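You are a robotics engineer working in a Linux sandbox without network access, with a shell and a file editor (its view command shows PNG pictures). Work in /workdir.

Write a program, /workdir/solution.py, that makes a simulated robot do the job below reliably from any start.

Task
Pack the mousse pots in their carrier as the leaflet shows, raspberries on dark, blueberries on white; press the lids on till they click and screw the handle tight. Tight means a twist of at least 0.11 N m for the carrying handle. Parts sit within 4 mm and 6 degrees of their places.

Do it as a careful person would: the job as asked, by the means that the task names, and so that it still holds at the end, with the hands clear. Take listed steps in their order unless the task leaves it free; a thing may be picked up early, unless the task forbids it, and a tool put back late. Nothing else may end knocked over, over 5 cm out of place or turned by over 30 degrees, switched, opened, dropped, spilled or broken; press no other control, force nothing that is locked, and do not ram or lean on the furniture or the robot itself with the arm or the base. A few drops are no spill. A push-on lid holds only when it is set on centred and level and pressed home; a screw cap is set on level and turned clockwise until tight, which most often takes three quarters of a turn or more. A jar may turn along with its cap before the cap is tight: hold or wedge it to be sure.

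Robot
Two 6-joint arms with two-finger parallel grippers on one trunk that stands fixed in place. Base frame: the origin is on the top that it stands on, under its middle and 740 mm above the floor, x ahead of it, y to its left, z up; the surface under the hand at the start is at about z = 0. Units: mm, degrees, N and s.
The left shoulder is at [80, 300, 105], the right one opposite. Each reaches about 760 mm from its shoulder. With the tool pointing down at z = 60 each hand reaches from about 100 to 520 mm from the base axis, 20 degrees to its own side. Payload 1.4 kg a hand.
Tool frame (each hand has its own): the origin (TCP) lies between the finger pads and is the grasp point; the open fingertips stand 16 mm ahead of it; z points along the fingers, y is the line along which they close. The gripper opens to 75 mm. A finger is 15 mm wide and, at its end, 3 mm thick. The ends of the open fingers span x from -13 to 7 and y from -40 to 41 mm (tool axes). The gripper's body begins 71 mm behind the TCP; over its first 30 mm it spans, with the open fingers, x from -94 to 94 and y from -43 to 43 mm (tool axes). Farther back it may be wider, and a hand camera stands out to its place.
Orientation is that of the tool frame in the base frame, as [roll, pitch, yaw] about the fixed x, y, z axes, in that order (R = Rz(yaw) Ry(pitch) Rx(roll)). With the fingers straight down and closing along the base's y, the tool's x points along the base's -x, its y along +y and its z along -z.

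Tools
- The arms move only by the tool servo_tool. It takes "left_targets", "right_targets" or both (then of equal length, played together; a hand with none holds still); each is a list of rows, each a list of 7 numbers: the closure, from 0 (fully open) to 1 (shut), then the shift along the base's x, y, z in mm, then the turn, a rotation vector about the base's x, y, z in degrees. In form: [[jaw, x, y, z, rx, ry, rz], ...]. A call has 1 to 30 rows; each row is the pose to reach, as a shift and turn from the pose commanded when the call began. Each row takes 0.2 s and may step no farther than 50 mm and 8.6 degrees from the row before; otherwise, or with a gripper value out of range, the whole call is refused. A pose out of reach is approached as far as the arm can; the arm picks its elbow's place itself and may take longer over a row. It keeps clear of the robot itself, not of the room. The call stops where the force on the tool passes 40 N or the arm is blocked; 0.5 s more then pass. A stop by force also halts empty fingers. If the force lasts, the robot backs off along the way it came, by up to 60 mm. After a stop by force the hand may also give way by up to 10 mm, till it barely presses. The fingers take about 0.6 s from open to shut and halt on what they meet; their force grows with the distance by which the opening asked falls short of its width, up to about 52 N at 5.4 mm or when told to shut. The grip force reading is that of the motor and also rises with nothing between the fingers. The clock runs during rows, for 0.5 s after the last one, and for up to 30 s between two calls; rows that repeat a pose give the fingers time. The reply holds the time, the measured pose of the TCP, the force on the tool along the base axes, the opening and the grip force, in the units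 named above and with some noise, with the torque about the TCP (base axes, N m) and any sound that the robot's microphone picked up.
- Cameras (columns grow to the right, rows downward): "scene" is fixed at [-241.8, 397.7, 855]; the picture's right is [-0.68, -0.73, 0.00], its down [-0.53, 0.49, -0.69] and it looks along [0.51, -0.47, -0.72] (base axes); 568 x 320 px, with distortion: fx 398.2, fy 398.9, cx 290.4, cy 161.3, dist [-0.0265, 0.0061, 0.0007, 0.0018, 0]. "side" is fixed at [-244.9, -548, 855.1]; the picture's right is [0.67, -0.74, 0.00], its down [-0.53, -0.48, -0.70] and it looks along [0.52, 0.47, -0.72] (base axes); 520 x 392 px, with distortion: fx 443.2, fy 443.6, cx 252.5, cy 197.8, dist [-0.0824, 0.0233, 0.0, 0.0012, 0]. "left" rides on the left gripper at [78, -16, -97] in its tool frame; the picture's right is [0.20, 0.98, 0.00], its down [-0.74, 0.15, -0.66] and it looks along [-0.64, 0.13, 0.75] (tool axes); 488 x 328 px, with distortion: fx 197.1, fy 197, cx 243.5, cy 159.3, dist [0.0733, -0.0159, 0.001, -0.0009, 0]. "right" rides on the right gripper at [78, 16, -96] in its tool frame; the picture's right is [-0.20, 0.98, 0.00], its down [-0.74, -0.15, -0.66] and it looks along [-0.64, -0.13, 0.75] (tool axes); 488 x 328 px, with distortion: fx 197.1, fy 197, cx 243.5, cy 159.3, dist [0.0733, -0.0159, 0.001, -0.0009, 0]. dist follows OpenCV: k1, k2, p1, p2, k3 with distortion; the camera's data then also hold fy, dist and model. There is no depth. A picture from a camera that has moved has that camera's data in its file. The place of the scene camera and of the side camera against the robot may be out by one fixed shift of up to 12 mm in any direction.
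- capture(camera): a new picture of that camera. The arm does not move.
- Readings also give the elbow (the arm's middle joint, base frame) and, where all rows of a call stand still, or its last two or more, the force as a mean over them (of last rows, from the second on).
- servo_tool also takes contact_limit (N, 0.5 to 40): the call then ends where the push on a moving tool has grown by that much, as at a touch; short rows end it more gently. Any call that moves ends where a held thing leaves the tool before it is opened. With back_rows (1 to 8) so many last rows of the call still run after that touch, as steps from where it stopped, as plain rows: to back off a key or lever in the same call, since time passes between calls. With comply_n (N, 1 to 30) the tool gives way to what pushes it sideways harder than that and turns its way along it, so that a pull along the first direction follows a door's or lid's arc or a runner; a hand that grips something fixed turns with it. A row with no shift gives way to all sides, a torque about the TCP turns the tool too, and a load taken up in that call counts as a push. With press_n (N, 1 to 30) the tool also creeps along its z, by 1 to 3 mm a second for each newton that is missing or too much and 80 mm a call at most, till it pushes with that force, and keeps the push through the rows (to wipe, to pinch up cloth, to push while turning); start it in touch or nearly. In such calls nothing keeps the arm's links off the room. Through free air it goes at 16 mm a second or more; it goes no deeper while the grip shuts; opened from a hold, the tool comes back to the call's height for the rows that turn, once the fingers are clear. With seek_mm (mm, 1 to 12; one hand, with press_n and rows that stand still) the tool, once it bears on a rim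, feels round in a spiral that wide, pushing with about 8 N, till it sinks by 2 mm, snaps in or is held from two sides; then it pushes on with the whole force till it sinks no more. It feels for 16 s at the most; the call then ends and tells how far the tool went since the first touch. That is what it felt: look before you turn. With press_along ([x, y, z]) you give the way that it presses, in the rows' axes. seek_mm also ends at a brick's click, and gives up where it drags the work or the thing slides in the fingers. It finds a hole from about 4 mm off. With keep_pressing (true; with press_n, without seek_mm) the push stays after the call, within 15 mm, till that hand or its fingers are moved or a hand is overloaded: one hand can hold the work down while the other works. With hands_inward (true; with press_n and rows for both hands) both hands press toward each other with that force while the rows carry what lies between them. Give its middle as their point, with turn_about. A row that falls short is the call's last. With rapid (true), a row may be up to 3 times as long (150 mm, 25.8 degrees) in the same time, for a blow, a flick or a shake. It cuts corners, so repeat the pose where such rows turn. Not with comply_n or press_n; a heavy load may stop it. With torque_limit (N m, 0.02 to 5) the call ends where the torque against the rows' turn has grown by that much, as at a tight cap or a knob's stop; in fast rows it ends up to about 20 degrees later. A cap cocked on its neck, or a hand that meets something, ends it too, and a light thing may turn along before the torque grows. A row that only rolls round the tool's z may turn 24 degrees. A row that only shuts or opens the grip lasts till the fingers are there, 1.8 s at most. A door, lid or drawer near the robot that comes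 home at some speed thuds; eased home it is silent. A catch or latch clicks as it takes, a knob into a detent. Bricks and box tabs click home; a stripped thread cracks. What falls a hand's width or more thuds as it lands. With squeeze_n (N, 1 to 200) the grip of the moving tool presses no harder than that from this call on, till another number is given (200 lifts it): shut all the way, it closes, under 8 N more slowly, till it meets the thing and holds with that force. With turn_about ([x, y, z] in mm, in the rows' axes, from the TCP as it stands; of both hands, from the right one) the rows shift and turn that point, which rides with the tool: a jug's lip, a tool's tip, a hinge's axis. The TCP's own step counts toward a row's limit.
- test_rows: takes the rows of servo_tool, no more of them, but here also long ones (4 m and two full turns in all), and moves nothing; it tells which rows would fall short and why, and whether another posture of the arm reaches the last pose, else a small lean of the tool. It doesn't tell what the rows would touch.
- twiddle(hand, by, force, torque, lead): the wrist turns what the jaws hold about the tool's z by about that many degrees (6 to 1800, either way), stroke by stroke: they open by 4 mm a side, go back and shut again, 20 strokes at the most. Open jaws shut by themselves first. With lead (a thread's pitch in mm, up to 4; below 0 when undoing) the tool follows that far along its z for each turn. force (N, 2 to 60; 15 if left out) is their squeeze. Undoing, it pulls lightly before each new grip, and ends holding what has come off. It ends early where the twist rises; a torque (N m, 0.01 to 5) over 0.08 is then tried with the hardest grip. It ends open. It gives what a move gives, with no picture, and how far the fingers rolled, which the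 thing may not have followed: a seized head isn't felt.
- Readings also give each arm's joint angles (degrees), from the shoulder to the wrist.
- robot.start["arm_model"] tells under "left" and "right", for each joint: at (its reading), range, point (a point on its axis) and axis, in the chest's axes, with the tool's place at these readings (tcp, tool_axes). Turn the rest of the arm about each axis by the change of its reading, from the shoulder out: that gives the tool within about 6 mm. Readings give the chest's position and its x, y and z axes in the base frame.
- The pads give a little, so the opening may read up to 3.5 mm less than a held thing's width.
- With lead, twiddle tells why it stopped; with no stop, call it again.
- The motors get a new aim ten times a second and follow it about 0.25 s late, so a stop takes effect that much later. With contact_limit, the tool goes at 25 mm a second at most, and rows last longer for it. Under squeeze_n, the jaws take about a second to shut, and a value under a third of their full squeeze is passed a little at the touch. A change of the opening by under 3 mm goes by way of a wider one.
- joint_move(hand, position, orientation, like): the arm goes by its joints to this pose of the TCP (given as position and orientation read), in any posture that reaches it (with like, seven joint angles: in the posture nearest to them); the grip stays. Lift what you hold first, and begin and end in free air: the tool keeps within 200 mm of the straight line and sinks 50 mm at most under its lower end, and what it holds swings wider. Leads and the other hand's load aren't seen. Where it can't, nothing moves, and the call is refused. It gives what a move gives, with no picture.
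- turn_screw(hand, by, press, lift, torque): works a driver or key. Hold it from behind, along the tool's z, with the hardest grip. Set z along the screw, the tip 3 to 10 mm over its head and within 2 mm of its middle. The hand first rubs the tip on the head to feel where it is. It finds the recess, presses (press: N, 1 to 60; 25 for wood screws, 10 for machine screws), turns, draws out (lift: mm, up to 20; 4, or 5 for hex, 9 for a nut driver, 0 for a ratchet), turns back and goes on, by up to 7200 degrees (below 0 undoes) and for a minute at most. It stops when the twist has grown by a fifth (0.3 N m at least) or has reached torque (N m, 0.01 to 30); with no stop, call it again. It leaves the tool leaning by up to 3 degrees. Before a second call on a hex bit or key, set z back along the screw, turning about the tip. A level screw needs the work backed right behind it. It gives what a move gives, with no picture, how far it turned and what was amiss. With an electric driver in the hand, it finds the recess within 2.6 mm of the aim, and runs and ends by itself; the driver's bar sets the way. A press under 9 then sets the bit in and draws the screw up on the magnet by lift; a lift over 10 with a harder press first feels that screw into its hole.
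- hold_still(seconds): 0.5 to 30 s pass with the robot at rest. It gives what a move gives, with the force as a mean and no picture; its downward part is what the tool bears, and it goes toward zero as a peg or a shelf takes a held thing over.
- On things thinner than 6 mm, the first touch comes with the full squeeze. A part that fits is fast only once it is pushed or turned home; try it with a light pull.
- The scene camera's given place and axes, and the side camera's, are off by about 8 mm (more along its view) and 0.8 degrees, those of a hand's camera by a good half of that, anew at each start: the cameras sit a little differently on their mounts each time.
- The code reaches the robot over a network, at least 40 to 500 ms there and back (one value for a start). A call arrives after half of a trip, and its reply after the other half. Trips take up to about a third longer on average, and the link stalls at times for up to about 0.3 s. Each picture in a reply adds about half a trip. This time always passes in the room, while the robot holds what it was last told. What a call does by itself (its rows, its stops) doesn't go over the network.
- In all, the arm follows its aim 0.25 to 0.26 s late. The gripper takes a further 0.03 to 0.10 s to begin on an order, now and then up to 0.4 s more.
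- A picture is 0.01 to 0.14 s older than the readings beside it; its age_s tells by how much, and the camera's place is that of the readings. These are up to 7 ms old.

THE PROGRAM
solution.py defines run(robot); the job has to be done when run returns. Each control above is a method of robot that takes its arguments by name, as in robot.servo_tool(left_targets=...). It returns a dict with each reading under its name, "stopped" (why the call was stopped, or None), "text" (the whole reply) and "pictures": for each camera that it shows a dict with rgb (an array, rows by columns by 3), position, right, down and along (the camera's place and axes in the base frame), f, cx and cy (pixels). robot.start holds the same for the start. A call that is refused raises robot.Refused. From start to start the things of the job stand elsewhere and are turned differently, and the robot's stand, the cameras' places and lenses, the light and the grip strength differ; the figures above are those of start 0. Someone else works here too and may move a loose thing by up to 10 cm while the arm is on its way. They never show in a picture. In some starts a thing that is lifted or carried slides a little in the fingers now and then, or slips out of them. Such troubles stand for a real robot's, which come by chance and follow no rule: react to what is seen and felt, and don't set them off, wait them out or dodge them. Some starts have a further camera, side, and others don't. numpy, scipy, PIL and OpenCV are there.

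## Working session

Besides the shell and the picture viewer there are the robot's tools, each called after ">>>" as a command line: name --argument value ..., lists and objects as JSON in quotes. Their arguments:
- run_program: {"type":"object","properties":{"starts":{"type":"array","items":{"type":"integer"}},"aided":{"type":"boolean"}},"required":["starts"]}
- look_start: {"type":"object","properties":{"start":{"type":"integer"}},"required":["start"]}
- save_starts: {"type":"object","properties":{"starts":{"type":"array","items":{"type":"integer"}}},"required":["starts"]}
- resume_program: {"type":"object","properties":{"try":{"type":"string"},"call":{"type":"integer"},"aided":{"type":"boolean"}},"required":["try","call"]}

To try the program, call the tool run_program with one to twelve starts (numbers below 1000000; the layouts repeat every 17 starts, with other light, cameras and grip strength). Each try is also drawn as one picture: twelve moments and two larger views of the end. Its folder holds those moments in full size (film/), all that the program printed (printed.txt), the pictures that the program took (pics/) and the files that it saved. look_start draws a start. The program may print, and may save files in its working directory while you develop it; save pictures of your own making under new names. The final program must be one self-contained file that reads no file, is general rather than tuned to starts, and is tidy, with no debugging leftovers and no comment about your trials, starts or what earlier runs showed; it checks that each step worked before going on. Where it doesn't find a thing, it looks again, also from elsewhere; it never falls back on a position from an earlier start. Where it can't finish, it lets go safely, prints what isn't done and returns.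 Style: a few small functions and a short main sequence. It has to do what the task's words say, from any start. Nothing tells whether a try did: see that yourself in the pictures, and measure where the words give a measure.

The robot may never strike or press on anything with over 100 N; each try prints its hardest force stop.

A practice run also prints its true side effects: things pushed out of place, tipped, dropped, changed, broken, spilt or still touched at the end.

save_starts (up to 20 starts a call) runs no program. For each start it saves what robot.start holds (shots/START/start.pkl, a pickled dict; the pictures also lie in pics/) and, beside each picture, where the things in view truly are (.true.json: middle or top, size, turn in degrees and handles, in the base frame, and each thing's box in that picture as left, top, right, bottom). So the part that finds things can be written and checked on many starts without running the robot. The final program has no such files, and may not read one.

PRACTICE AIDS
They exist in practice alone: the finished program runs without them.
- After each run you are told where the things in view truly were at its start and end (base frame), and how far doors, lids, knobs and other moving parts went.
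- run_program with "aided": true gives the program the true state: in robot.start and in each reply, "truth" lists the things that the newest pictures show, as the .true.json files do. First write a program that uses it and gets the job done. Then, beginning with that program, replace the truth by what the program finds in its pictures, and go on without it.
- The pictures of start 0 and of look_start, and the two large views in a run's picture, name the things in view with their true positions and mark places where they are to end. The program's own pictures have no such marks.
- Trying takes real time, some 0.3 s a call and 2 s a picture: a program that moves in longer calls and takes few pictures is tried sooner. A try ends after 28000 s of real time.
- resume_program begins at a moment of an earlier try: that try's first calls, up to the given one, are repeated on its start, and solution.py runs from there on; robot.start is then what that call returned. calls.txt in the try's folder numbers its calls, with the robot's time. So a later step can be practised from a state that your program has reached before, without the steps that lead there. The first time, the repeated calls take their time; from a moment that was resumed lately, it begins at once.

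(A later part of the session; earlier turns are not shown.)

```bash
cd /workdir && cat n/c_arm.py
```

```text
# ---------------------------------------------------------------- arms

FRICTION = np.array([0.17, 0.55, 0.4, 0.25, 0.28, 0.3])  # how far each joint trails its aim
# The readings' errors, their mean and spread: joint zeros, sag of two joints, the tool's and the base's pose.
ERROR_MEAN = {hand: np.r_[np.zeros(6), 0.45, 0.25, -0.1, -0.27 * side, 0, 0.18 * side, -0.3, 0, -0.7, 0, 0, 0, -0.7, 0]
              for hand, side in SIDE.items()}
ERROR_SPREAD = np.r_[0.3, 0.3, 0.4, 2.5, 2.5, 2.5, 0.3, 0.4, 0.4, 0.3, 0.5, 0.2, 0.2, 0.2, 1, 1.3, 1, 0.2, 0.4, 0.3]
FINGERTIP = (0, 0, 16)
PARKED = np.array([0, -20, 50, 30, 0, 0.0])
ALOFT = np.array([0, -10, 85, 65, 0, 0.0])
CLEAR_HEIGHT = 150  # nothing that stands loose on the table is as high
HOVER = 45


class Trouble(Exception):
    """A step did not work."""


def hand_balls(hand, opening):
    """Centres and radii of balls that cover the fingers, the gripper's body, the camera and the wrist."""
    edges = [[(6, 2.5, 14, 0), (5, 6, -14, 3), (3, 19, -49, 6), (3, 19, -66, 6)],
             [(-6, 2.5, 13.5, 0), (-22, 4, -8, 3), (-37, 6, -29, 6), (-68, 12, -68, 12)]]
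    finger = np.vstack([(0, 2.5, 16, 0), *(np.linspace(a, b, 4, False) for edge in edges for a, b in zip(edge, edge[1:]))])
    body = [*product((-84, 0), range(-88, 89, 22), [-74], [14]), *product([-44], (-66, 0, 66), [-100], [40])]
    rest = [(78, -16 * SIDE[hand], -97, 28), (40, 0, -105, 22), (-44, 0, -125, 45), (-44, 0, -170, 50)]
    balls = np.vstack([(finger + (0, opening / 2, 0, 0)) * (1, side, 1, 1) for side in (1, -1)] + [body, rest])
    return balls[:, :3], balls[:, 3]


def lifted(T, height=HOVER):
    """A tool pose moved upward, along the faces of the fingers."""
    up = (0, 0, 1) - T[2, 1] * T[:3, 1]
    return shift(*up * height / norm(up)) @ T


class Arm:
    """One arm with its camera, moved in true poses: its readings are corrected by `errors`."""

    def __init__(self, robot, hand):
        self.robot, self.hand, self.snaps = robot, hand, 0
        self.read(robot.start)
        self.home = self.aim = self.q
        self.opening, self.barred = 75, []
        self.held = self.in_hand = self.origin = None
        self.scene = self.other = self.board_hue = None
        self.mount = inv(forward(hand, self.q)) @ camera_pose(robot.start["pictures"][hand])
        self.set_errors(0)

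    def read(self, reply):
        T = shift(*reply[self.hand + "_position"])
        T[:3, :3] = Rotation.from_euler("xyz", reply[self.hand + "_orientation"], degrees=True).as_matrix()
        self.q = inverse(self.hand, T)
        self.width = reply[self.hand + "_grip_width"]
        self.snaps += "snap" in reply.get("heard", "")
        self.reply = reply

    def set_errors(self, scaled):
        self.errors = e = ERROR_MEAN[self.hand] + scaled * ERROR_SPREAD
        read, bent = (forward(self.hand, q)[:3, 3] for q in (self.home, self.home + self.bend(self.home)))
        self.tool_error = from_vector(e[8:14])
        self.base_error = shift(*read) @ from_vector(e[14:]) @ shift(*-bent)

    def bend(self, q):
        s = np.sin(link_angles(q))
        return self.errors[:6] + [0, self.errors[6] * (s @ (1, 0.5, 0.15)), 0, self.errors[7] * s[2], 0, 0]

    def pose_at(self, q):
        return self.base_error @ forward(self.hand, q + self.bend(q)) @ self.tool_error

    def joints_for(self, T):
        q = inverse(self.hand, inv(self.base_error) @ T @ inv(self.tool_error))
        return q - self.bend(q - self.errors[:6])

    @property
    def pose(self):
        return self.pose_at(self.q)

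    @property
    def span(self):
        return max(self.width, self.opening)

    def rows(self, aims):
        start = forward(self.hand, self.aim)
        poses = [forward(self.hand, q) for q in aims]
        jaw = 1 - self.opening / 75
        return np.array([[jaw, *(T - start)[:3, 3], *to_vector(T @ inv(start))[3:]] for T in poses])

    def send(self, control, aims, **options):
        try:
            return control(**{self.hand + "_targets": self.rows(aims).tolist()}, **options)
        except self.robot.Refused as refusal:
            raise Trouble(f"the robot refuses a move ({refusal})")

    def command(self, aims, **options):
        """Sends joint aims as they are; tells whether all of them were played."""
        steps = np.diff(self.rows([self.aim, aims[0]]), axis=0)[0]
        aims = [*between([self.aim, aims[0]], 1 + int(max(norm(steps[1:4]) / 45, norm(steps[4:]) / 8))), *aims[1:]]
        for i in range(0, len(aims), 30):
            part = aims[i:i + 30]
            self.read(self.send(self.robot.servo_tool, part, **options))
            if self.held:
                self.check_hold()
            if self.reply["stopped"] or "out of reach" in self.reply["text"]:
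                self.aim = self.q
                return False
            self.aim = part[-1]
        return True

    def check_hold(self):
        thing = self.held
        if self.width < 0.6 * KINDS[thing.kind].width:
            self.aim, self.held, thing.score = self.q, None, 0
            raise Trouble(f"the {thing.kind} slipped out of the fingers")
        thing.pose = self.pose @ self.in_hand

    def follow(self, path, **options):
        """Goes through joint angles, each joint aiming ahead by what its friction holds it back."""
        if min(map(margin, path)) < -2:
            raise Trouble(f"a pose is beyond the {self.hand} arm's reach")
        lead = np.clip(self.aim - self.q, -1.2 * FRICTION, 1.2 * FRICTION)
        self.aim, aims = self.q + lead, []
        for before, q in zip([self.q, *path], path):
            lead = np.clip(lead + 2 * (q - before), -FRICTION, FRICTION)
            aims.append(q + lead)
        return self.command(aims, **options)

    def line(self, T, step=30, **options):
        """Goes straight to a pose, by at most step mm a row."""
        start = self.pose
        way = to_vector(inv(start) @ T)
        n = math.ceil(1.6 * max(norm(way[:3]) / step, norm(way[3:]) / 7) + 1e-6)
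        return self.follow([self.joints_for(start @ from_vector(way * t)) for t in ease(n)], **options)

    def swing(self, q):
        """Goes to joint angles with all joints turning evenly."""
        poses = [forward(self.hand, stop) for stop in np.linspace(self.q, q, 11)]
        steps = np.array([to_vector(inv(a) @ b) for a, b in zip(poses, poses[1:])])
        n = math.ceil(16 * max(norm(steps[:, :3], axis=1).max() / 42, norm(steps[:, 3:], axis=1).max() / 7) + 1e-6)
        self.follow([self.q + (q - self.q) * t for t in ease(n)])
        if norm((self.pose - self.pose_at(q))[:3, 3]) > 25:
            raise Trouble(f"the {self.hand} arm was held up on its way")

    def raised(self, T):
        """The pose above T that is clear of everything, leaned and moved outward as far as the reach demands."""
        low = apply(T, FINGERTIP)
        if self.held:
            low[2] = min(low[2], bottom(self.held.kind, T @ self.in_hand))
        up = shift(z=max(0, CLEAR_HEIGHT - low[2], CLEAR_HEIGHT + 25 - T[2, 3]))
        outward = shift(*low) @ turn(z=self.joints_for(T)[0])
        highs = (up @ outward @ shift(out) @ turn(y=-lean) @ inv(outward) @ T
                 for lean, out in sorted(product(range(0, 75, 2), range(0, 121, 20)), key=sum))
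        highs = [*islice((high for high in highs if margin(self.joints_for(high)) > 2), 10)] or [T]
        return highs[np.minimum(self.gaps(highs, self.span).min(1), 10).argmax() if self.scene else 0]

    def gaps(self, poses, opening, without=None):
        """For each pose, how far each ball of the hand and each point of its load stays from everything."""
        centres, radii = hand_balls(self.hand, opening)
        if self.held:
            load = np.vstack([apply(self.in_hand, points[::8]) for points, _ in SHAPES[self.held.kind]])
            centres, radii, without = np.vstack([centres, load]), np.r_[radii, np.full(len(load), 3)], self.held
        return self.scene.clearance(np.array([apply(T, centres) for T in poses]), without) - radii

    def route(self, T, *beyond):
        """The stops on a clear way to T, if it leads on beyond: straight if short, else over all and round what is tall."""
        up, over, end, *beyond = map(self.joints_for, (self.raised(self.pose), self.raised(T), T, *beyond))
        inward = -SIDE[self.hand]
        detours = [[], [(over[0], up)], [(up[0], over)], [((up[0] + over[0]) / 2, ALOFT)], [(0, up), (0, ALOFT), (0, over)]]
        detours += [[(q[0] + swerve * inward, q) for q in (up, over)] for swerve in (15, 30)]
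        routes = [[up, *(np.r_[facing, q[1:]] for facing, q in detour), over, end] for detour in detours]
        if self.scene:
            routes = [[end]] * (not self.held and bool(norm((self.pose - T)[:2, 3]) < 120)) + routes
            gaps = [self.gaps(map(self.pose_at, between([self.q, *stops], 10)), self.span).min() for stops in routes]
            least = min(self.gaps([self.pose, T], self.span).min() - 3, 0 if beyond else -8)
            routes = [routes[i] for i in np.argsort(-np.minimum(gaps, 15), kind="stable") if gaps[i] > least]
        for stops in routes:
            aims = [*between([self.q, *stops], 25 // len(stops)), *beyond]
            if "fall short" not in self.send(self.robot.test_rows, aims)["text"]:
                return stops

    def reaches(self, *poses, play=3):
        """Whether the way through these poses is clear, with some play at its end."""
        end = self.joints_for(poses[-1])
        if any(abs(end - q).max() < 4 for q in self.barred):
            return False
        self.other.park()
        if self.route(*poses, *(shift(-play, side * play, -play) @ poses[-1] for side in (1, -1))):
            return True
        self.barred.append(end)
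        return False

    def travel(self, T):
        stops = self.route(T)
        if not stops:
            raise Trouble(f"the {self.hand} arm finds no clear way")
        for stop in stops:
            if abs(stop - self.q).max() > 2:
                self.swing(stop)

    def park(self):
        if abs(self.q - PARKED).max() > 10:
            self.travel(self.pose_at(PARKED))

    def visit(self, T):
        self.other.park()
        self.travel(T)
        self.barred = []

    def error(self, T):
        """How far the TCP, or the foot of the held thing, is from where it would be at T."""
        return ((self.pose - T) @ (self.in_hand if self.held else np.eye(4)))[:3, 3]

    def settle(self, T):
        for _ in range(5):
            if not 0.7 < norm(self.error(T) * (1, 1, 0.7)) < 10:
                break
            self.follow([self.joints_for(T)] * 2)

    def align(self, T):
        self.line(T, 15)
        self.settle(T)
        say(self, 'entry', T)  #D

    def feel(self, T, limit=8):
        """Creeps to a pose, or till something holds the hand up; gives how far above it the hand stays."""
        for _ in range(2):
            if self.line(T, 6, contact_limit=limit):
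                break
        short = self.error(T)[2]
        if short > 4:
            self.command([self.q])
        return short

    def grip(self, opening, **options):
        self.opening = opening
        self.command([self.aim] * 3, **options)

    def look(self):
        self.read(self.robot.hold_still(seconds=0.5))
        picture = self.robot.capture(camera=self.hand)["pictures"][self.hand]
        view = View(picture, self.pose @ self.mount)
        view.arm, view.q = self, self.q
        view.free[212:] = 0
        view.hide(fingers(self.width), self.pose)
        if self.held:
            view.hide(SHAPES[self.held.kind], self.held.pose)
        return view
```

```bash
cd /workdir && cat n/f_see.py n/g_cal.py
```

```text
# ---------------------------------------------------------------- finding things

CELL = 4
GRID = np.dstack(np.mgrid[60:660:CELL, -720:860:CELL]).astype(float)
# Redness, yellowness and brightness against the board's, and their spread.
HUES = {
    "board": ((0, 0, 0), (0.025, 0.04, 0.25)),
    "table": ((0.07, 0.04, -0.25), (0.045, 0.06, 0.3)),
    "carrier": ((0.13, -0.04, -0.75), (0.05, 0.06, 0.3)),
    "dark pot": ((0.02, -0.18, -0.62), (0.05, 0.05, 0.3)),
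    "white pot": ((-0.09, -0.09, 0.15), (0.03, 0.045, 0.3)),
    "lid": ((-0.11, -0.22, -0.05), (0.04, 0.05, 0.35)),
    "handle": ((0.24, 1.1, -0.5), (0.12, 0.4, 0.5)),
    "raspberry": ((0.69, -0.36, -0.9), (0.2, 0.12, 0.5)),
    "blueberry": ((-0.28, -0.73, -0.73), (0.1, 0.15, 0.5)),
    "robot": ((-0.17, -0.32, -1), (0.05, 0.07, 0.5)),
}
# middle: height of the spot that shows its hue; solid: rings (inner and outer radius, bottom, top);
# grip: height at which it is held, depth: how far ahead of the TCP; seat: its foot above the carrier's top.
# lip: how far above its seat it lands if it misses; push: how far beyond its seat the hand aims;
# doubt: by how much a fit must be better to believe that it has moved in the fingers.
Kind = namedtuple("Kind", "count middle solid grip depth width squeeze seat lip push doubt")
POT = Kind(2, 28, [(-27, 26.5, 0, 50), (19, 25, 50, 58)], 44, 0, 52, 30, -16, 14.5, 2, 0.1)
KINDS = {
    "dark pot": POT,
    "white pot": POT,
    "raspberry": Kind(2, 9.5, [(-11, 11, 0, 20)], 9.5, 10.5, 20.5, 6, 34, 8, -1, 0.1),
    "blueberry": Kind(2, 8.5, [(-11, 10.5, 0, 17)], 8.5, 10.5, 20, 6, 34, 8, -1, 0.1),
    "lid": Kind(4, 16, [(-27, 27, 0, 32)], 8, 11, 52.5, 35, 34, 9.5, 18, 0.15),
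    "handle": Kind(1, 8, [(-13, 13, 0, 15), (-5, 5, 15, 88), (-18, 18, 88, 114)], 102, 3, 34.5, 45, 4, 8, 2, -0.05),
}
SP = {}  #D
SURE = 0.4  # score from which a thing counts as seen
LEVEL = (15, 15, 0.3, 0.05, 0.05, 20)
UPRIGHT = (3, 3, 0.3, 0.05, 0.05, 0.05)
LEANING = (15, 15, 2, 4, 4, 30)


def grid_at(height):
    return np.dstack([GRID, 0 * GRID[..., 0] + height])


def blur(image, mm):
    return cv2.GaussianBlur(image, (0, 0), mm / CELL)


def board_hue(views):
    """The hue of the brighter half of what lies in front of the robot."""
    points = grid_at(BOARD_TOP)
    ahead = (abs(GRID - (350, 60)) < (140, 190)).all(-1)
    hues = np.vstack([view.hues(points)[ahead & (view.quality(points) > 0.2)] for view in views])
    return np.median(hues[hues[:, 2] > np.median(hues[:, 2])], axis=0) - (0, 0, 0.1)


def likeness(views, height):
    """For each hue, a map from above of how far the views agree on it at this height."""
    means, spreads = np.array(list(HUES.values()), np.float32).transpose(1, 0, 2)
    points = grid_at(height)
    votes = np.zeros((*GRID.shape[:2], len(HUES)))
    for view in views:
        quality = view.quality(points)
        seen = quality > 0.05
        off = ((view.hues(points)[seen] - view.arm.board_hue)[:, None] - means) / spreads
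        odds = (1 + (off**2).sum(-1) / 6) ** -4.5 / spreads.prod(1) ** 0.5
        votes[seen] += odds * (quality[seen] / odds.sum(1))[:, None]
    return dict(zip(HUES, np.moveaxis(votes, -1, 0) / (votes.sum(-1) + 0.03)))


def find_slab(like, half, yaws, top):
    """The pose of the rectangle that stands out most in a map."""
    span = np.arange(-(max(half) // CELL + 20), max(half) // CELL + 21) * CELL
    best = []
    for yaw in yaws:
        out = (abs(np.dstack(np.meshgrid(span, span, indexing="ij")) @ turn(z=yaw)[:2, :2]) - half).max(-1)
        inside, rim = (out < 0) & (out > -50), (out > 0) & (out < 30)
        match = cv2.filter2D(like, -1, inside / inside.sum() - rim / rim.sum(), borderType=cv2.BORDER_CONSTANT)
        best.append((match.max(), yaw, *GRID.reshape(-1, 2)[match.argmax()]))
    _, yaw, x, y = max(best)
    return shift(x, y, top) @ turn(z=yaw)


def find_carrier(views):
    like = likeness(views, CARRIER_TOP)
    return find_slab(like["carrier"] + 0.7 * like["dark pot"], (88, 88), range(0, 90, 5), CARRIER_TOP)


def find_board(views):
    like = likeness(views, BOARD_TOP)
    guess = find_slab(like["board"] + like["white pot"], (160, 370), range(-20, 21, 2), BOARD_TOP)
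    return fit(views, SHAPES["board"], guess, LEVEL)[0]


def along_grain(views, carrier):
    """The carrier's pose with x along its grain."""
    flat = np.dstack(np.mgrid[-80:81:2, -80:81:2])
    points = apply(carrier, np.dstack([flat, 0 * flat[..., 0]]))
    bare = (norm(abs(flat) - 49, axis=-1) > 33) & (norm(flat, axis=-1) > 22)
    streaks = np.hstack([abs(np.array(np.gradient(blur(view.hues(points)[..., 2], 5))))[:, bare & (view.quality(points) > 0.3)]
                         for view in views])
    along_x, along_y = np.median(streaks, axis=1)
    return carrier @ turn(z=90 * (along_x > along_y))


def open_room(views):
    """A map of the distance to all that is large and not the table: wall, leaflet, unseen places."""
    like = likeness(views, 0)
    _, patches = cv2.connectedComponents(np.uint8(blur(like["board"] + like["table"] + like["carrier"], 4) > 0.4))
    other = np.pad(np.uint8(patches != np.bincount(patches[patches > 0]).argmax()), 41, "edge")
    large = cv2.morphologyEx(other, cv2.MORPH_OPEN, np.ones((41, 41)))[41:-41, 41:-41]
    large[:42] = large[42]  # the strip along the robot is partly hidden by it
    large[(abs(GRID) < (470, 415)).all(-1)] = 0  # the arms themselves stood here
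    return CELL * (cv2.distanceTransform(1 - large, cv2.DIST_L2, 5) - cv2.distanceTransform(large, cv2.DIST_L2, 5))


def nearest_views(views, point, within=600):
    merit = [view.quality(point).item() / norm(view.pose[:3, 3] - point) for view in views]
    return [views[i] for i in np.argsort(merit)[::-1][:4] if merit[i] > 0.15 / within]


def bottom(kind, T):
    return min(apply(T, points)[:, 2].min() for points, _ in SHAPES[kind])


def resting(kind, xy, level, tip, yaw=0):
    """The pose of a thing tipped toward the heading yaw, with its middle over xy and its lowest point on a level."""
    T = shift(*xy) @ turn(z=yaw) @ turn(y=tip) @ shift(z=-KINDS[kind].middle)
    return shift(z=level - bottom(kind, T)) @ T


def recognise(views, kind, xy, levels):
    """Tries a kind of thing in the ways it can rest near xy; gives the best pose and its score."""
    def attempt(level, tip, yaw):
        T, score = fit(views, SHAPES[kind], resting(kind, xy, level, tip, yaw), LEANING if tip == 22 else LEVEL)
        return T, score - 0.05 * (tip > 0) - 0.1 * (tip == 22 and (len(levels) == 1 or tilt(T) < 12))

    views = nearest_views(views, np.r_[xy, levels[0] + KINDS[kind].middle])
    ways = [(0, 0)]
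    if "berry" not in kind:
        ways += [*product([22], range(0, 360, 60)), *product([88], range(0, 360, 30))]
    if kind in ("lid", "handle"):
        ways += [(180, 0)]
    return max((attempt(level, *way) for level in levels for way in ways), key=lambda result: result[1])


def mouth_first(views, thing):
    """The pose of a lying pot, turned the way round that fits better."""
    poses = [fit(views, SHAPES[thing.kind], shift(*thing.middle) @ turn(z=yaw) @ shift(*-thing.middle) @ thing.pose, LEVEL)[0] for yaw in (0, 180)]
    scores = [[fit([view], SHAPES[thing.kind][:2], T, LEVEL, reaches=(4, 3, 2, 2))[1] for view in views] for T in poses]
    print('  mouth', np.array(scores))  #D
    return poses[np.sum(scores, 1).argmax()]


def raspberry_match(view, T):
    """How closely a raspberry's outline, flat at its foot and pointed at its tip, follows the edges."""
    off, strength = view.edges(SHAPES["raspberry"], T, 3).T[:2]
    return np.minimum(strength / 0.12, 1) @ np.exp(-off**2) / (len(off) + 5)


def blueberry_match(view, T):
    """How much darker a blueberry's crown is than all round it; the more it faces the camera, the more is expected."""
    crown = apply(T, lathe((2.7, 17.5)))
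    back = view.pose[:3, 3] - crown.mean(0)
    facing = shift(*crown.mean(0)) @ turn(z=heading(back)) @ turn(y=heading((back[2], norm(back[:2]))))
    pixels = view.pixels(np.array([crown, apply(facing, lathe((5, 0)))]))
    ring, halo = np.log(sample(view.rgb, pixels) @ (0.4, 0.4, 0.2) + 0.02)
    shown = facing[:, 2] @ T[:, 2]
    return (np.clip(np.percentile(halo, 10) - np.percentile(ring, 40), -0.1, 0.3) - 0.07 * max(shown, 0)) * (shown > -0.3)


def berry_pose(views, thing):
    """The pose of a berry, with its axis the way that these close views show it."""
    kind, shape = thing.kind, SHAPES[thing.kind]
    match, tips = (raspberry_match, (90, 120, 150)) if kind == "raspberry" else (blueberry_match, (36, 72, 111))
    poses = [resting(kind, thing.middle[:2], bottom(kind, thing.pose), *way) for way in [(0, 0), *product(tips, range(0, 360, 12))]]
    scores = [np.mean([match(view, fit([view], shape, T, UPRIGHT, reaches=(4, 2))[0]) for view in views]) for T in poses]
    scores[0] += 0.025
    print(f'  axis {scores[0]:.2f} {max(scores[1:]):.2f}', round(tilt(poses[np.argmax(scores)])), round(heading(poses[np.argmax(scores)][:, 2])))  #D
    return fit(views, shape, poses[np.argmax(scores)], UPRIGHT, reaches=(4, 2, 2))[0]


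def parts_at(shape, xy):
    return [part for part in shape if norm(part[0].mean(0)[:2] - xy) < 5]


def box_distance(excess):
    return norm(np.maximum(excess, 0), axis=-1) + np.minimum(excess.max(-1), 0)


def ring_distance(points, rings):
    r, z = norm(points[..., :2], axis=-1), points[..., 2]
    return np.min([box_distance(np.stack([np.maximum(r0 - r, r - r1), np.maximum(z0 - z, z - z1)], -1))
                   for r0, r1, z0, z1 in rings], axis=0)


class Thing:
    """A part; `seat` is its pose in the carrier once it is packed."""

    def __init__(self, kind):
        self.kind, self.pose, self.score, self.seat = kind, shift(350, 0, -500), 0, None

    @property
    def middle(self):
        return apply(self.pose, (0, 0, KINDS[self.kind].middle))

    def distance(self, points):
        return ring_distance(apply(inv(self.pose), points), KINDS[self.kind].solid)


class Scene:
    """Where everything is."""

    def __init__(self, views, carrier):
        self.carrier, self.board, self.room = along_grain(views, carrier), find_board(views), open_room(views)
        self.things = [Thing(kind) for kind in KINDS for _ in range(KINDS[kind].count)]
        self.update(views)

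    def move_carrier(self, T):
        self.carrier = shift(*T[:2, 3], CARRIER_TOP) @ turn(z=heading(T[:, 0]))
        for thing in self.things:
            if thing.seat is not None:
                thing.pose = self.carrier @ thing.seat

    def carrier_shape(self):
        """The carrier with what is packed in it."""
        slab, *wells = SHAPES["carrier"]
        parts = [(apply(thing.seat, points), colour) for thing in self.things if thing.seat is not None
                 for points, colour in SHAPES[thing.kind]]
        return [slab, *SHAPES["stud"], *parts, *(well for well, xy in zip(wells, WELLS) if not parts_at(parts, xy))]

    def ground(self, xy):
        """The height of what a thing would rest on."""
        points = np.concatenate([xy, 0 * xy[..., :1]], -1)
        on_board, on_carrier = (abs(apply(inv(T), points)[..., :2]) for T in (self.board, self.carrier))
        height = np.select([norm(on_carrier - 49, axis=-1) < 25, on_carrier.max(-1) < 88, (on_board < (160, 370)).all(-1)],
                           [CARRIER_TOP + POT.seat, CARRIER_TOP, BOARD_TOP])
        for thing in self.things:
            if thing.seat is not None and "pot" in thing.kind:
                height[norm(xy - thing.pose[:2, 3], axis=-1) < 26] = CARRIER_TOP + KINDS["lid"].seat
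        return height

    def levels(self, kind, xy):
        return np.unique(self.ground(lathe((1, 0), (KINDS[kind].solid[0][1] + 8, 0), centre=xy)[:, :2]))

    def clearance(self, points, without=None):
        """The distance of points from the table and all that stands on it; the leaflet leans back."""
        cells = (points[..., :2] - points[..., 2:] * (0.4, 0) - GRID[0, 0]) / CELL
        by_base = np.concatenate([points[..., :1] - 60, abs(points[..., 1:2]) - 300, points[..., 2:]], -1)
        return np.min([points[..., 2], sample(self.room, cells[..., ::-1]) - 5,
                       box_distance(abs(apply(inv(self.board), points) + (0, 0, 15)) - (161, 371, 15)),
                       box_distance(abs(apply(inv(self.carrier), points) + (0, 0, 39)) - (89, 89, 39)),
                       box_distance(abs(by_base) - (40, 100, 20)), ring_distance(by_base, [(-45, 45, 0, 130)]),
                       ring_distance(points, [(-30, 30, 0, 900)]),
                       *(thing.distance(points) for thing in self.things if thing is not without)], axis=0)

    def sightings(self, views, kind, known):
        """Fits a kind of thing to the spots of its hue that no known thing explains."""
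        size = KINDS[kind].solid[0][1]
        hues = likeness(views, self.ground(GRID) + KINDS[kind].middle)
        like = hues[kind] + 0.6 * hues["carrier"] * (kind == "dark pot")
        spots = blur(like, size / 2.5) - 0.6 * blur(like, size * 1.3)
        peaks = (spots == cv2.dilate(spots, np.ones((9, 9)))) & (spots > 0.06) & (self.room > size - 5) & (GRID[..., 0] > 85 + 30 * (abs(abs(GRID[..., 1]) - 300) < 110))
        places = [xy for xy in GRID[peaks][np.argsort(-spots[peaks])]
                  if all(norm(xy - thing.middle[:2]) > size for thing in known if thing.kind == kind)]
        for xy in places[:KINDS[kind].count + 5]:
            r = recognise(views, kind, xy, self.levels(kind, xy)); SP[r[1]] = spots[(GRID == xy).all(-1)][0]  #D
            yield (*r, kind)

    def update(self, views):
        """Checks the loose things against new views, and looks in them for those that are not where they were."""
        for thing in self.things:
            near = nearest_views(views, thing.middle, 100)
            if near and thing.seat is None and thing.score > SURE:
                thing.score = fit(near, SHAPES[thing.kind], thing.pose, LEANING, reaches=(4, 2, 2))[1]
        known = [thing for thing in self.things if thing.score > SURE]
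        kinds = [kind for kind in KINDS if any(thing.kind == kind and thing not in known for thing in self.things)]
        found = [sighting for kind in kinds for sighting in self.sightings(views, kind, known)]
        self.found = found  #D
        for pose, score, kind in sorted(found, key=lambda sighting: -sighting[1]):
            middle = apply(pose, (0, 0, KINDS[kind].middle))
            lost = [thing for thing in self.things if thing.kind == kind and thing not in known]
            if lost and score > SURE and middle[0] < 650 and all(thing.distance(middle) > 0.7 * KINDS[kind].middle
                                             for thing in known if kind != "lid" or "berry" not in thing.kind):
                thing = min(lost, key=lambda thing: norm(middle - thing.middle))
                thing.pose, thing.score = pose, score
                known.append(thing)


# ---------------------------------------------------------------- calibration

def look_from(arm, point, yaw, roll=0):
    """A picture from high over a point, or from as near to it as the arm comes with ease."""
    away = (point - shoulder(arm.hand)) * (1, 1, 0)
    point = point + away * (np.clip(norm(away), 180, 470) / norm(away) - 1)
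    arm.visit(arm.raised(tool(point, yaw) @ turn(x=roll)))
    return arm.look()


def survey(arm):
    side = SIDE[arm.hand]
    stops = (300, 240, 85), (330, 280, 10), (280, 280, -85), (240, 90, -130), (270, 90, 20)
    return [look_from(arm, np.array([x, y * side, 0]), yaw * side) for x, y, yaw in stops]


def calibrate_mount(arm):
    """Finds where the camera sits on the hand from the outline of the fingers."""
    arm.travel(tool(shoulder(arm.hand) + (300, 0, 225), 0, 60))
    view = arm.look()
    view.free[:250] = 1
    shape = fingers(75)
    guess = slide(view, shape, arm.pose, 20)
    arm.mount = inv(fit([view], shape, guess, (12, 12, 12, 7, 7, 7), guess, (12, 8, 5, 3, 2, 2))[0]) @ view.pose


def carrier_views(arm, carrier, views):
    """Looks at the carrier from several sides; gives the joint angles and its pose in the camera for each."""
    centre, sights = carrier[:3, 3], []
    toward = heading(centre - shoulder(arm.hand))
    for yaw, back, z, roll in ((-60, 40, 0, 0), (-30, 110, 0, 12), (0, 20, 210, -12), (0, 130, 0, 0), (30, 60, 200, 12), (60, 60, 0, 0)):
        view = look_from(arm, apply(shift(*centre[:2]) @ turn(z=toward + yaw), (-back, 0, z)), toward + yaw, roll)
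        shape = SHAPES["carrier"]
        seen, found = fit([view], shape, slide(view, shape, carrier, 24), (40, 40, 40, 10, 10, 10), None, (12, 8, 5, 3, 2, 2))
        print('cal', arm.hand, round(found, 2), to_vector(inv(carrier) @ seen).round(1))  #D
        if found > 0.55:
            sights.append((arm.q, inv(arm.pose) @ seen))
        views.append(view)
    return sights


def calibrate_arms(arms, sights, carrier):
    """Finds the errors of both arms' readings that make all their sights of the level carrier agree."""
    def placed(x):
        return carrier @ shift(x[0], x[1]) @ turn(z=x[2])

    def misfit(x):
        out, back = [x[3:]], inv(placed(x))
        for arm, errors in zip(arms, np.split(x[3:], 2)):
            arm.set_errors(errors)
            out += [to_vector(back @ arm.pose_at(q) @ T) / (0.6, 0.6, 0.6, 0.2, 0.2, 0.2) for q, T in sights[arm]]
        return np.concatenate(out)

    x = least_squares(misfit, np.zeros(3 + 2 * len(ERROR_SPREAD)), method="lm", ftol=1e-3).x
    r = misfit(x)  #D
    print('calib', x.round(1), r[40:].reshape(-1, 6).std(0).round(2))  #D
    if min(map(len, sights.values())) < 4 or abs(misfit(x)).max() > 5:
        raise Trouble("the views of the carrier don't agree")
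    return placed(x)


def get_bearings(arms):
    """Looks over the table with both hands, calibrates them on the carrier, and gives the scene."""
    views = []
    for arm in arms:
        arm.set_errors(0)
        if arm.pose[2, 3] < CLEAR_HEIGHT:
            arm.line(arm.raised(arm.pose), 15)
        calibrate_mount(arm)
    for arm in arms:
        views += survey(arm)
        arm.board_hue = board_hue([view for view in views if view.arm is arm])
    carrier = find_carrier(views)
    carrier = calibrate_arms(arms, {arm: carrier_views(arm, carrier, views) for arm in arms[::-1]}, carrier)
    for view in views:
        view.pose = view.arm.pose_at(view.q) @ view.arm.mount
    scene = arms[0].scene = arms[1].scene = Scene(views, carrier)
    return scene
```

```bash
cd /workdir && cat n/h_plan.py n/x_aid.py
```

```text
# ---------------------------------------------------------------- planning

# grasp: the tool in the thing's frame; goal: the thing's new pose; final: whether that is its seat.
Move = namedtuple("Move", "arm thing grasp opening goal final")
DICE = np.random.default_rng(0)
SPINS = np.array([turn(z=yaw) for yaw in range(0, 360, 10)])
LET_GO = 1.22  # opening, in widths of the held thing; any wider and the fingers would wedge in a pot's mouth


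def efforts(arm, poses, opening, without=None, rise=HOVER, graze=0):
    """How awkward each pose is for a hand; infinite where it is out of reach or hemmed in."""
    costs = np.full(len(poses), np.inf)
    for i, T in enumerate(poses):
        if T[2, 2] < -0.3 and abs(T[2, 1]) < 0.5:
            q = arm.joints_for(T)
            slack = min(margin(q), margin(arm.joints_for(lifted(T, rise))))
            if slack > 2:
                slant = 10 * (1 + T[2, :3] @ (0.26, 0, 0.97))
                costs[i] = 2 / slack + slant + (q[4] / 45) ** 2 + (q[5] / 75) ** 2 + (45 / q[2]) ** 4
    within = np.flatnonzero(costs < np.inf)
    if len(within):
        gaps = arm.gaps([poses[i] for i in within], opening, without) + graze
        costs[within] += np.where(gaps.min(1) > 0, 0.3 * np.exp(-abs(gaps) / 6).sum(1), np.inf)
    return costs


def cheapest(costs, n):
    return [i for i in np.argsort(costs)[:n] if costs[i] < np.inf]


def look_at(arms, point, height, before=()):
    """A list of one view of a point, with the TCP at a height and from another side than those before, or of none."""
    poses, costs = [], []
    for yaw, lean, aside in product(range(0, 360, 15), (-20, -10, 0, 10, 20, 30, 45), (0, 1)):
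        T = tool((0, 0, height), yaw, lean)
        eye, ray = apply(T, (78, 0, -97)), (T @ turn(y=lean / 8 - 22 + 7 * aside))[:3, 2]
        sight = ray * (point[2] - eye[2]) / ray[2]
        poses.append(shift(*(point - sight - eye)) @ T)
        again = sum(5 * np.exp(-(norm(point - sight - view.pose[:3, 3]) / 70) ** 2) for view in before)
        costs.append(again + norm(sight) / 60 + aside)
    costs = np.concatenate([efforts(arm, poses, 75, rise=0) + costs + (abs(arm.q - PARKED).max() < 10) for arm in arms])
    for i in cheapest(costs, 100):
        arm, T = arms[i // len(poses)], poses[i % len(poses)]
        if arm.reaches(T):
            arm.opening = 75
            arm.visit(T)
            return [arm.look()]
    return []


def free_spots(scene):
    """The roomiest level spot of each part of the board, with its distance from all things."""
    points = apply(scene.board, np.dstack([*np.mgrid[-125:126:14, -335:336:12], np.zeros((18, 56))]))
    room = np.minimum(box_distance(abs(apply(inv(scene.carrier), points)[..., :2]) - 88), 100)
    for thing in scene.things:
        room = np.minimum(room, thing.distance(points))
    parts = [np.s_[i:i + 9, j:j + 8] for i in (0, 9) for j in range(0, 56, 8)]
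    return [(points[part].reshape(-1, 3)[room[part].argmax()], room[part].max()) for part in parts if room[part].max() > 50]


def goals(scene, thing, seat):
    """Where a thing may go, as (place, attitude, penalty): its seat, or a free spot to be gripped anew from."""
    if "berry" not in thing.kind or tilt(thing.pose) < 10:
        yield scene.carrier @ seat, np.eye(4), 0
    tips = {"handle": [0], "lid": [0, 12, 24, 90], "dark pot": [0, 12, 24, 88], "white pot": [0, 12, 24, 88]}
    nearer = shoulder("left" if scene.carrier[1, 3] > 0 else "right")
    for (point, room), tip in product(free_spots(scene), tips.get(thing.kind, range(0, 181, 12))):
        detour = max(norm(point - nearer) - 430, 0) / 30 + norm(point - thing.middle) / 300 + (100 - room) / 40
        for signed in {tip, -tip}:
            yield shift(*point), resting(thing.kind, (0, 0), 0, signed), 7 + detour + tip / 6


def easiest_move(scene, arms, thing, seat, whim, room, inset):
    """The easiest way to grip a thing and set it down, with the fingers open by room more than its width."""
    kind, places, queue, puts = KINDS[thing.kind], list(goals(scene, thing, seat)), [], {}
    graze = 0.6 * inset * (thing.middle[2] < CARRIER_TOP + 20)
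    for a, lean in product(range(2), range(-180, 180, 5)):
        grasp = tool((0, 0, kind.grip), 0, lean) @ shift(inset, 0, -kind.depth - 0.6 * inset)
        poses = thing.pose @ SPINS @ grasp
        costs = efforts(arms[a], poses, kind.width + room, thing, graze=graze) + poses[:, :3, 0] @ whim[a]
        queue += [(costs[i] + place[2], a, lean, p, i, -1, grasp) for i in cheapest(costs, 8) for p, place in enumerate(places)]
    heapq.heapify(queue)
    arms[0].barred, arms[1].barred = [], []
    while queue:
        cost, a, lean, p, i, j, grasp = heapq.heappop(queue)
        arm, (place, attitude, _) = arms[a], places[p]
        if j < 0:
            if (a, lean, p) not in puts:
                puts[a, lean, p] = efforts(arm, place @ SPINS @ attitude @ grasp, LET_GO * kind.width, thing)
            for j in cheapest(puts[a, lean, p], 8):
                heapq.heappush(queue, (cost + puts[a, lean, p][j], a, lean, p, i, j, grasp))
            continue
        move = Move(arm, thing, SPINS[i] @ grasp, kind.width + room, place @ SPINS[j] @ attitude @ inv(SPINS[i]), p == 0)
        if all(arm.reaches(lifted(T @ move.grasp), T @ move.grasp, play=4 - inset / 2) for T in (thing.pose, move.goal)):
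            print(f' plan {arm.hand} cost {cost:.1f} lean {lean} room {room} inset {inset} goal {move.goal[:3,3].round()} tip {tilt(attitude):.0f} n {len(puts)}', *[arm.joints_for(T @ move.grasp).round() for T in (thing.pose, move.goal)])  #D
            return move


def plan(scene, arms, thing, seat, failures):
    """A move for a thing: with a narrower or shallower grip where it is hemmed in, and another one after a failure."""
    whim = DICE.normal(0, 1.5 * failures, (2, 3))
    for room, inset in (22, 0), (14, 0), (8, 0), (14, 2), (8, 2), (12, 4), (8, 6):
        move = easiest_move(scene, arms, thing, seat, whim, room, inset)
        if move:
            return move
    raise Trouble(f"there is no way to grip the {thing.kind}")




np.set_printoptions(suppress=True,linewidth=200,precision=2)
NAMES={'pot carrier':'carrier','dark mousse pot':'dark pot','white mousse pot':'white pot','raspberry':'raspberry','blueberry':'blueberry','dome lid':'lid','carrying handle':'handle'}
import pickle,builtins
LOG=[]; CALLS=[None]
def print(*a,**k):
    s=' '.join(map(str,a))
    if not LOG: return builtins.print(*a,**k)
    LOG[0].write(s+'\n'); LOG[0].flush()
    if s.startswith('STEP'): LOG[1]+=1
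    if s.startswith(('Trying','Stopped','Traceback','DONE')): builtins.print(LOG[1],s.replace('Trying again: ','')[:900])
class Spy:
    def __init__(s,r): s.r=r; s.start=r.start; s.Refused=r.Refused; s.truth=r.start.get('truth'); s.n=0; LOG[:]=open('log.txt','w'),0
    def __getattr__(s,n):
        def f(**k):
            r=getattr(s.r,n)(**k); s.n+=1; CALLS.append((n,k,{a:b for a,b in r.items() if a not in('pictures','truth')}))
            if n=='capture': s.truth=r.get('truth')
            elif n!='test_rows' and (r.get('heard') or r['stopped'] or 'out of reach' in r['text'] or 'leant' in r['text']): print(f'  ! #{s.n}',extra(r)[:200])
            return r
        return f
def tpose(t): return shift(*t['centre'][:2],t['foot_top_z'][0]+24*('carrier' in t['name']))@turn(z=(t['yaw']+45)%90-45)
def things(T,k): return [t for t in T or [] if NAMES.get(t['name'])==k]
STD=('position','orientation','ft_force','mean force','torque','grip_width','gripper_force','joint angles','elbow','joints allow','chest','time_s')
def extra(r): return (' | '.join(l for l in r['text'].split('\n') if not any(s in l.split(':')[0] and len(l.split(':')[0])<55 for s in STD))).replace('the force on the tool changed by as much as was asked','touch').replace("; the commanded pose now lies on the row's line, as far along as the tool got",'')
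def say(a,tag,T=None):
    r=a.reply; h=a.hand
    print(f"  #{a.robot.n} t{r['time_s']:.0f} {tag}",a.pose[:3,3].round(1) if T is None else np.r_[a.error(T),to_vector(a.pose@inv(T))[3:]].round(1),'F',r[h+'_ft_force'],'w',a.width,'snaps',a.snaps)
HEIGHT={'dark pot':58,'white pot':58,'raspberry':20,'blueberry':17,'lid':32,'handle':114}
def note(tag,thing,v):
    c=apply(thing.pose,(0,0,HEIGHT[thing.kind]/2)); L=things(v.truth,thing.kind); s=''
    if L: t=min(L,key=lambda t:norm(c-t['centre'])); s=f"| err {(c-t['centre']).round(1)} T{t['tilt']}"
    v.tag=(tag.split()[0],thing.kind,thing.pose); print(f'  v{VIEWS.index(v)} {tag} {c.round(1)} T{tilt(thing.pose):.1f} s{thing.score:.2f}',s)
def note_carrier(scene,seen,score,v):
    L=things(v.truth,'carrier'); print(f'    carrier s{score:.2f}',np.r_[(seen-scene.carrier)[:3,3],to_vector(inv(scene.carrier)@seen)[5]].round(1),'| err',(seen-tpose(L[0]))[:3,3].round(1) if L else '')
def note_scene(scene): print('SCENE',scene.carrier[:2,3].round(1),round(heading(scene.carrier[:,0])),*[f'{t.kind[0]}{t.middle.round()}T{tilt(t.pose):.0f}s{t.score:.2f}' for t in scene.things])
VIEWS=[]
_look=Arm.look
def look(self):
    v=_look(self); v.truth=self.robot.truth; v.width=self.width; v.n=self.robot.n; VIEWS.append(v); sc=self.scene
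    v.state=sc and dict(carrier=sc.carrier,things=[(t.kind,t.pose,t.score,t.seat) for t in sc.things],held=self.held and sc.things.index(self.held),in_hand=self.in_hand)
    return v
Arm.look=look
def dump(robot,arms,**k):
    sc=arms[0].scene; pickle.dump(CALLS,open('calls.pkl','wb'))
    pickle.dump(dict(k,board=sc and sc.board,room=sc and sc.room.astype('f2'),truth=robot.start.get('truth'),arms=[{k:v for k,v in a.__dict__.items() if k not in('robot','reply','other','scene','held')} for a in arms],
      views=[dict(hand=v.arm.hand,q=v.q,width=v.width,n=v.n,truth=v.truth,state=v.state,tag=getattr(v,'tag',''),lens={k:x for k,x in v.picture.items() if k!='rgb'}) for v in VIEWS]),open('data.pkl','wb'))


def restore(robot,S):
    arms=[]; r=robot.hold_still(seconds=0.5); sc=Scene.__new__(Scene); st=S['state']; robot.n+=S['n']
    sc.carrier,sc.board,sc.room,sc.things=st['carrier'],S['board'],S['room'].astype('f4'),[]
    for k,P,s,seat in st['things']: t=Thing(k); t.pose,t.score,t.seat=P,s,seat; sc.things.append(t)
    for x in S['arms']:
        a=Arm.__new__(Arm); a.__dict__.update(x); a.robot=robot; a.read(r); a.aim=a.q; a.scene=sc; a.held=None; a.opening=a.width; arms.append(a)
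        if a.hand==S['hand'] and st['held'] is not None: a.held=sc.things[st['held']]; a.in_hand=st['in_hand']; a.opening=0
    arms[0].other,arms[1].other=arms[::-1]
    return sc,arms

def true_off(v,th,arm):
    if not v.truth or not things(v.truth,th.kind): return ''
    t=min(things(v.truth,th.kind),key=lambda t:norm(th.middle-t['centre'])); C=tpose(things(v.truth,'carrier')[0])
    P=[p['centre'] for k in('dark pot','white pot') for p in things(v.truth,k)] if th.kind[-3:] in('rry','lid') else [apply(C,(*w,0)) for w in WELLS+[(0,0)]]
    return f"true {min((np.subtract(t['centre'],p)[:2] for p in P),key=norm).round(1)} z{t['centre'][2]} T{t['tilt']}"
```

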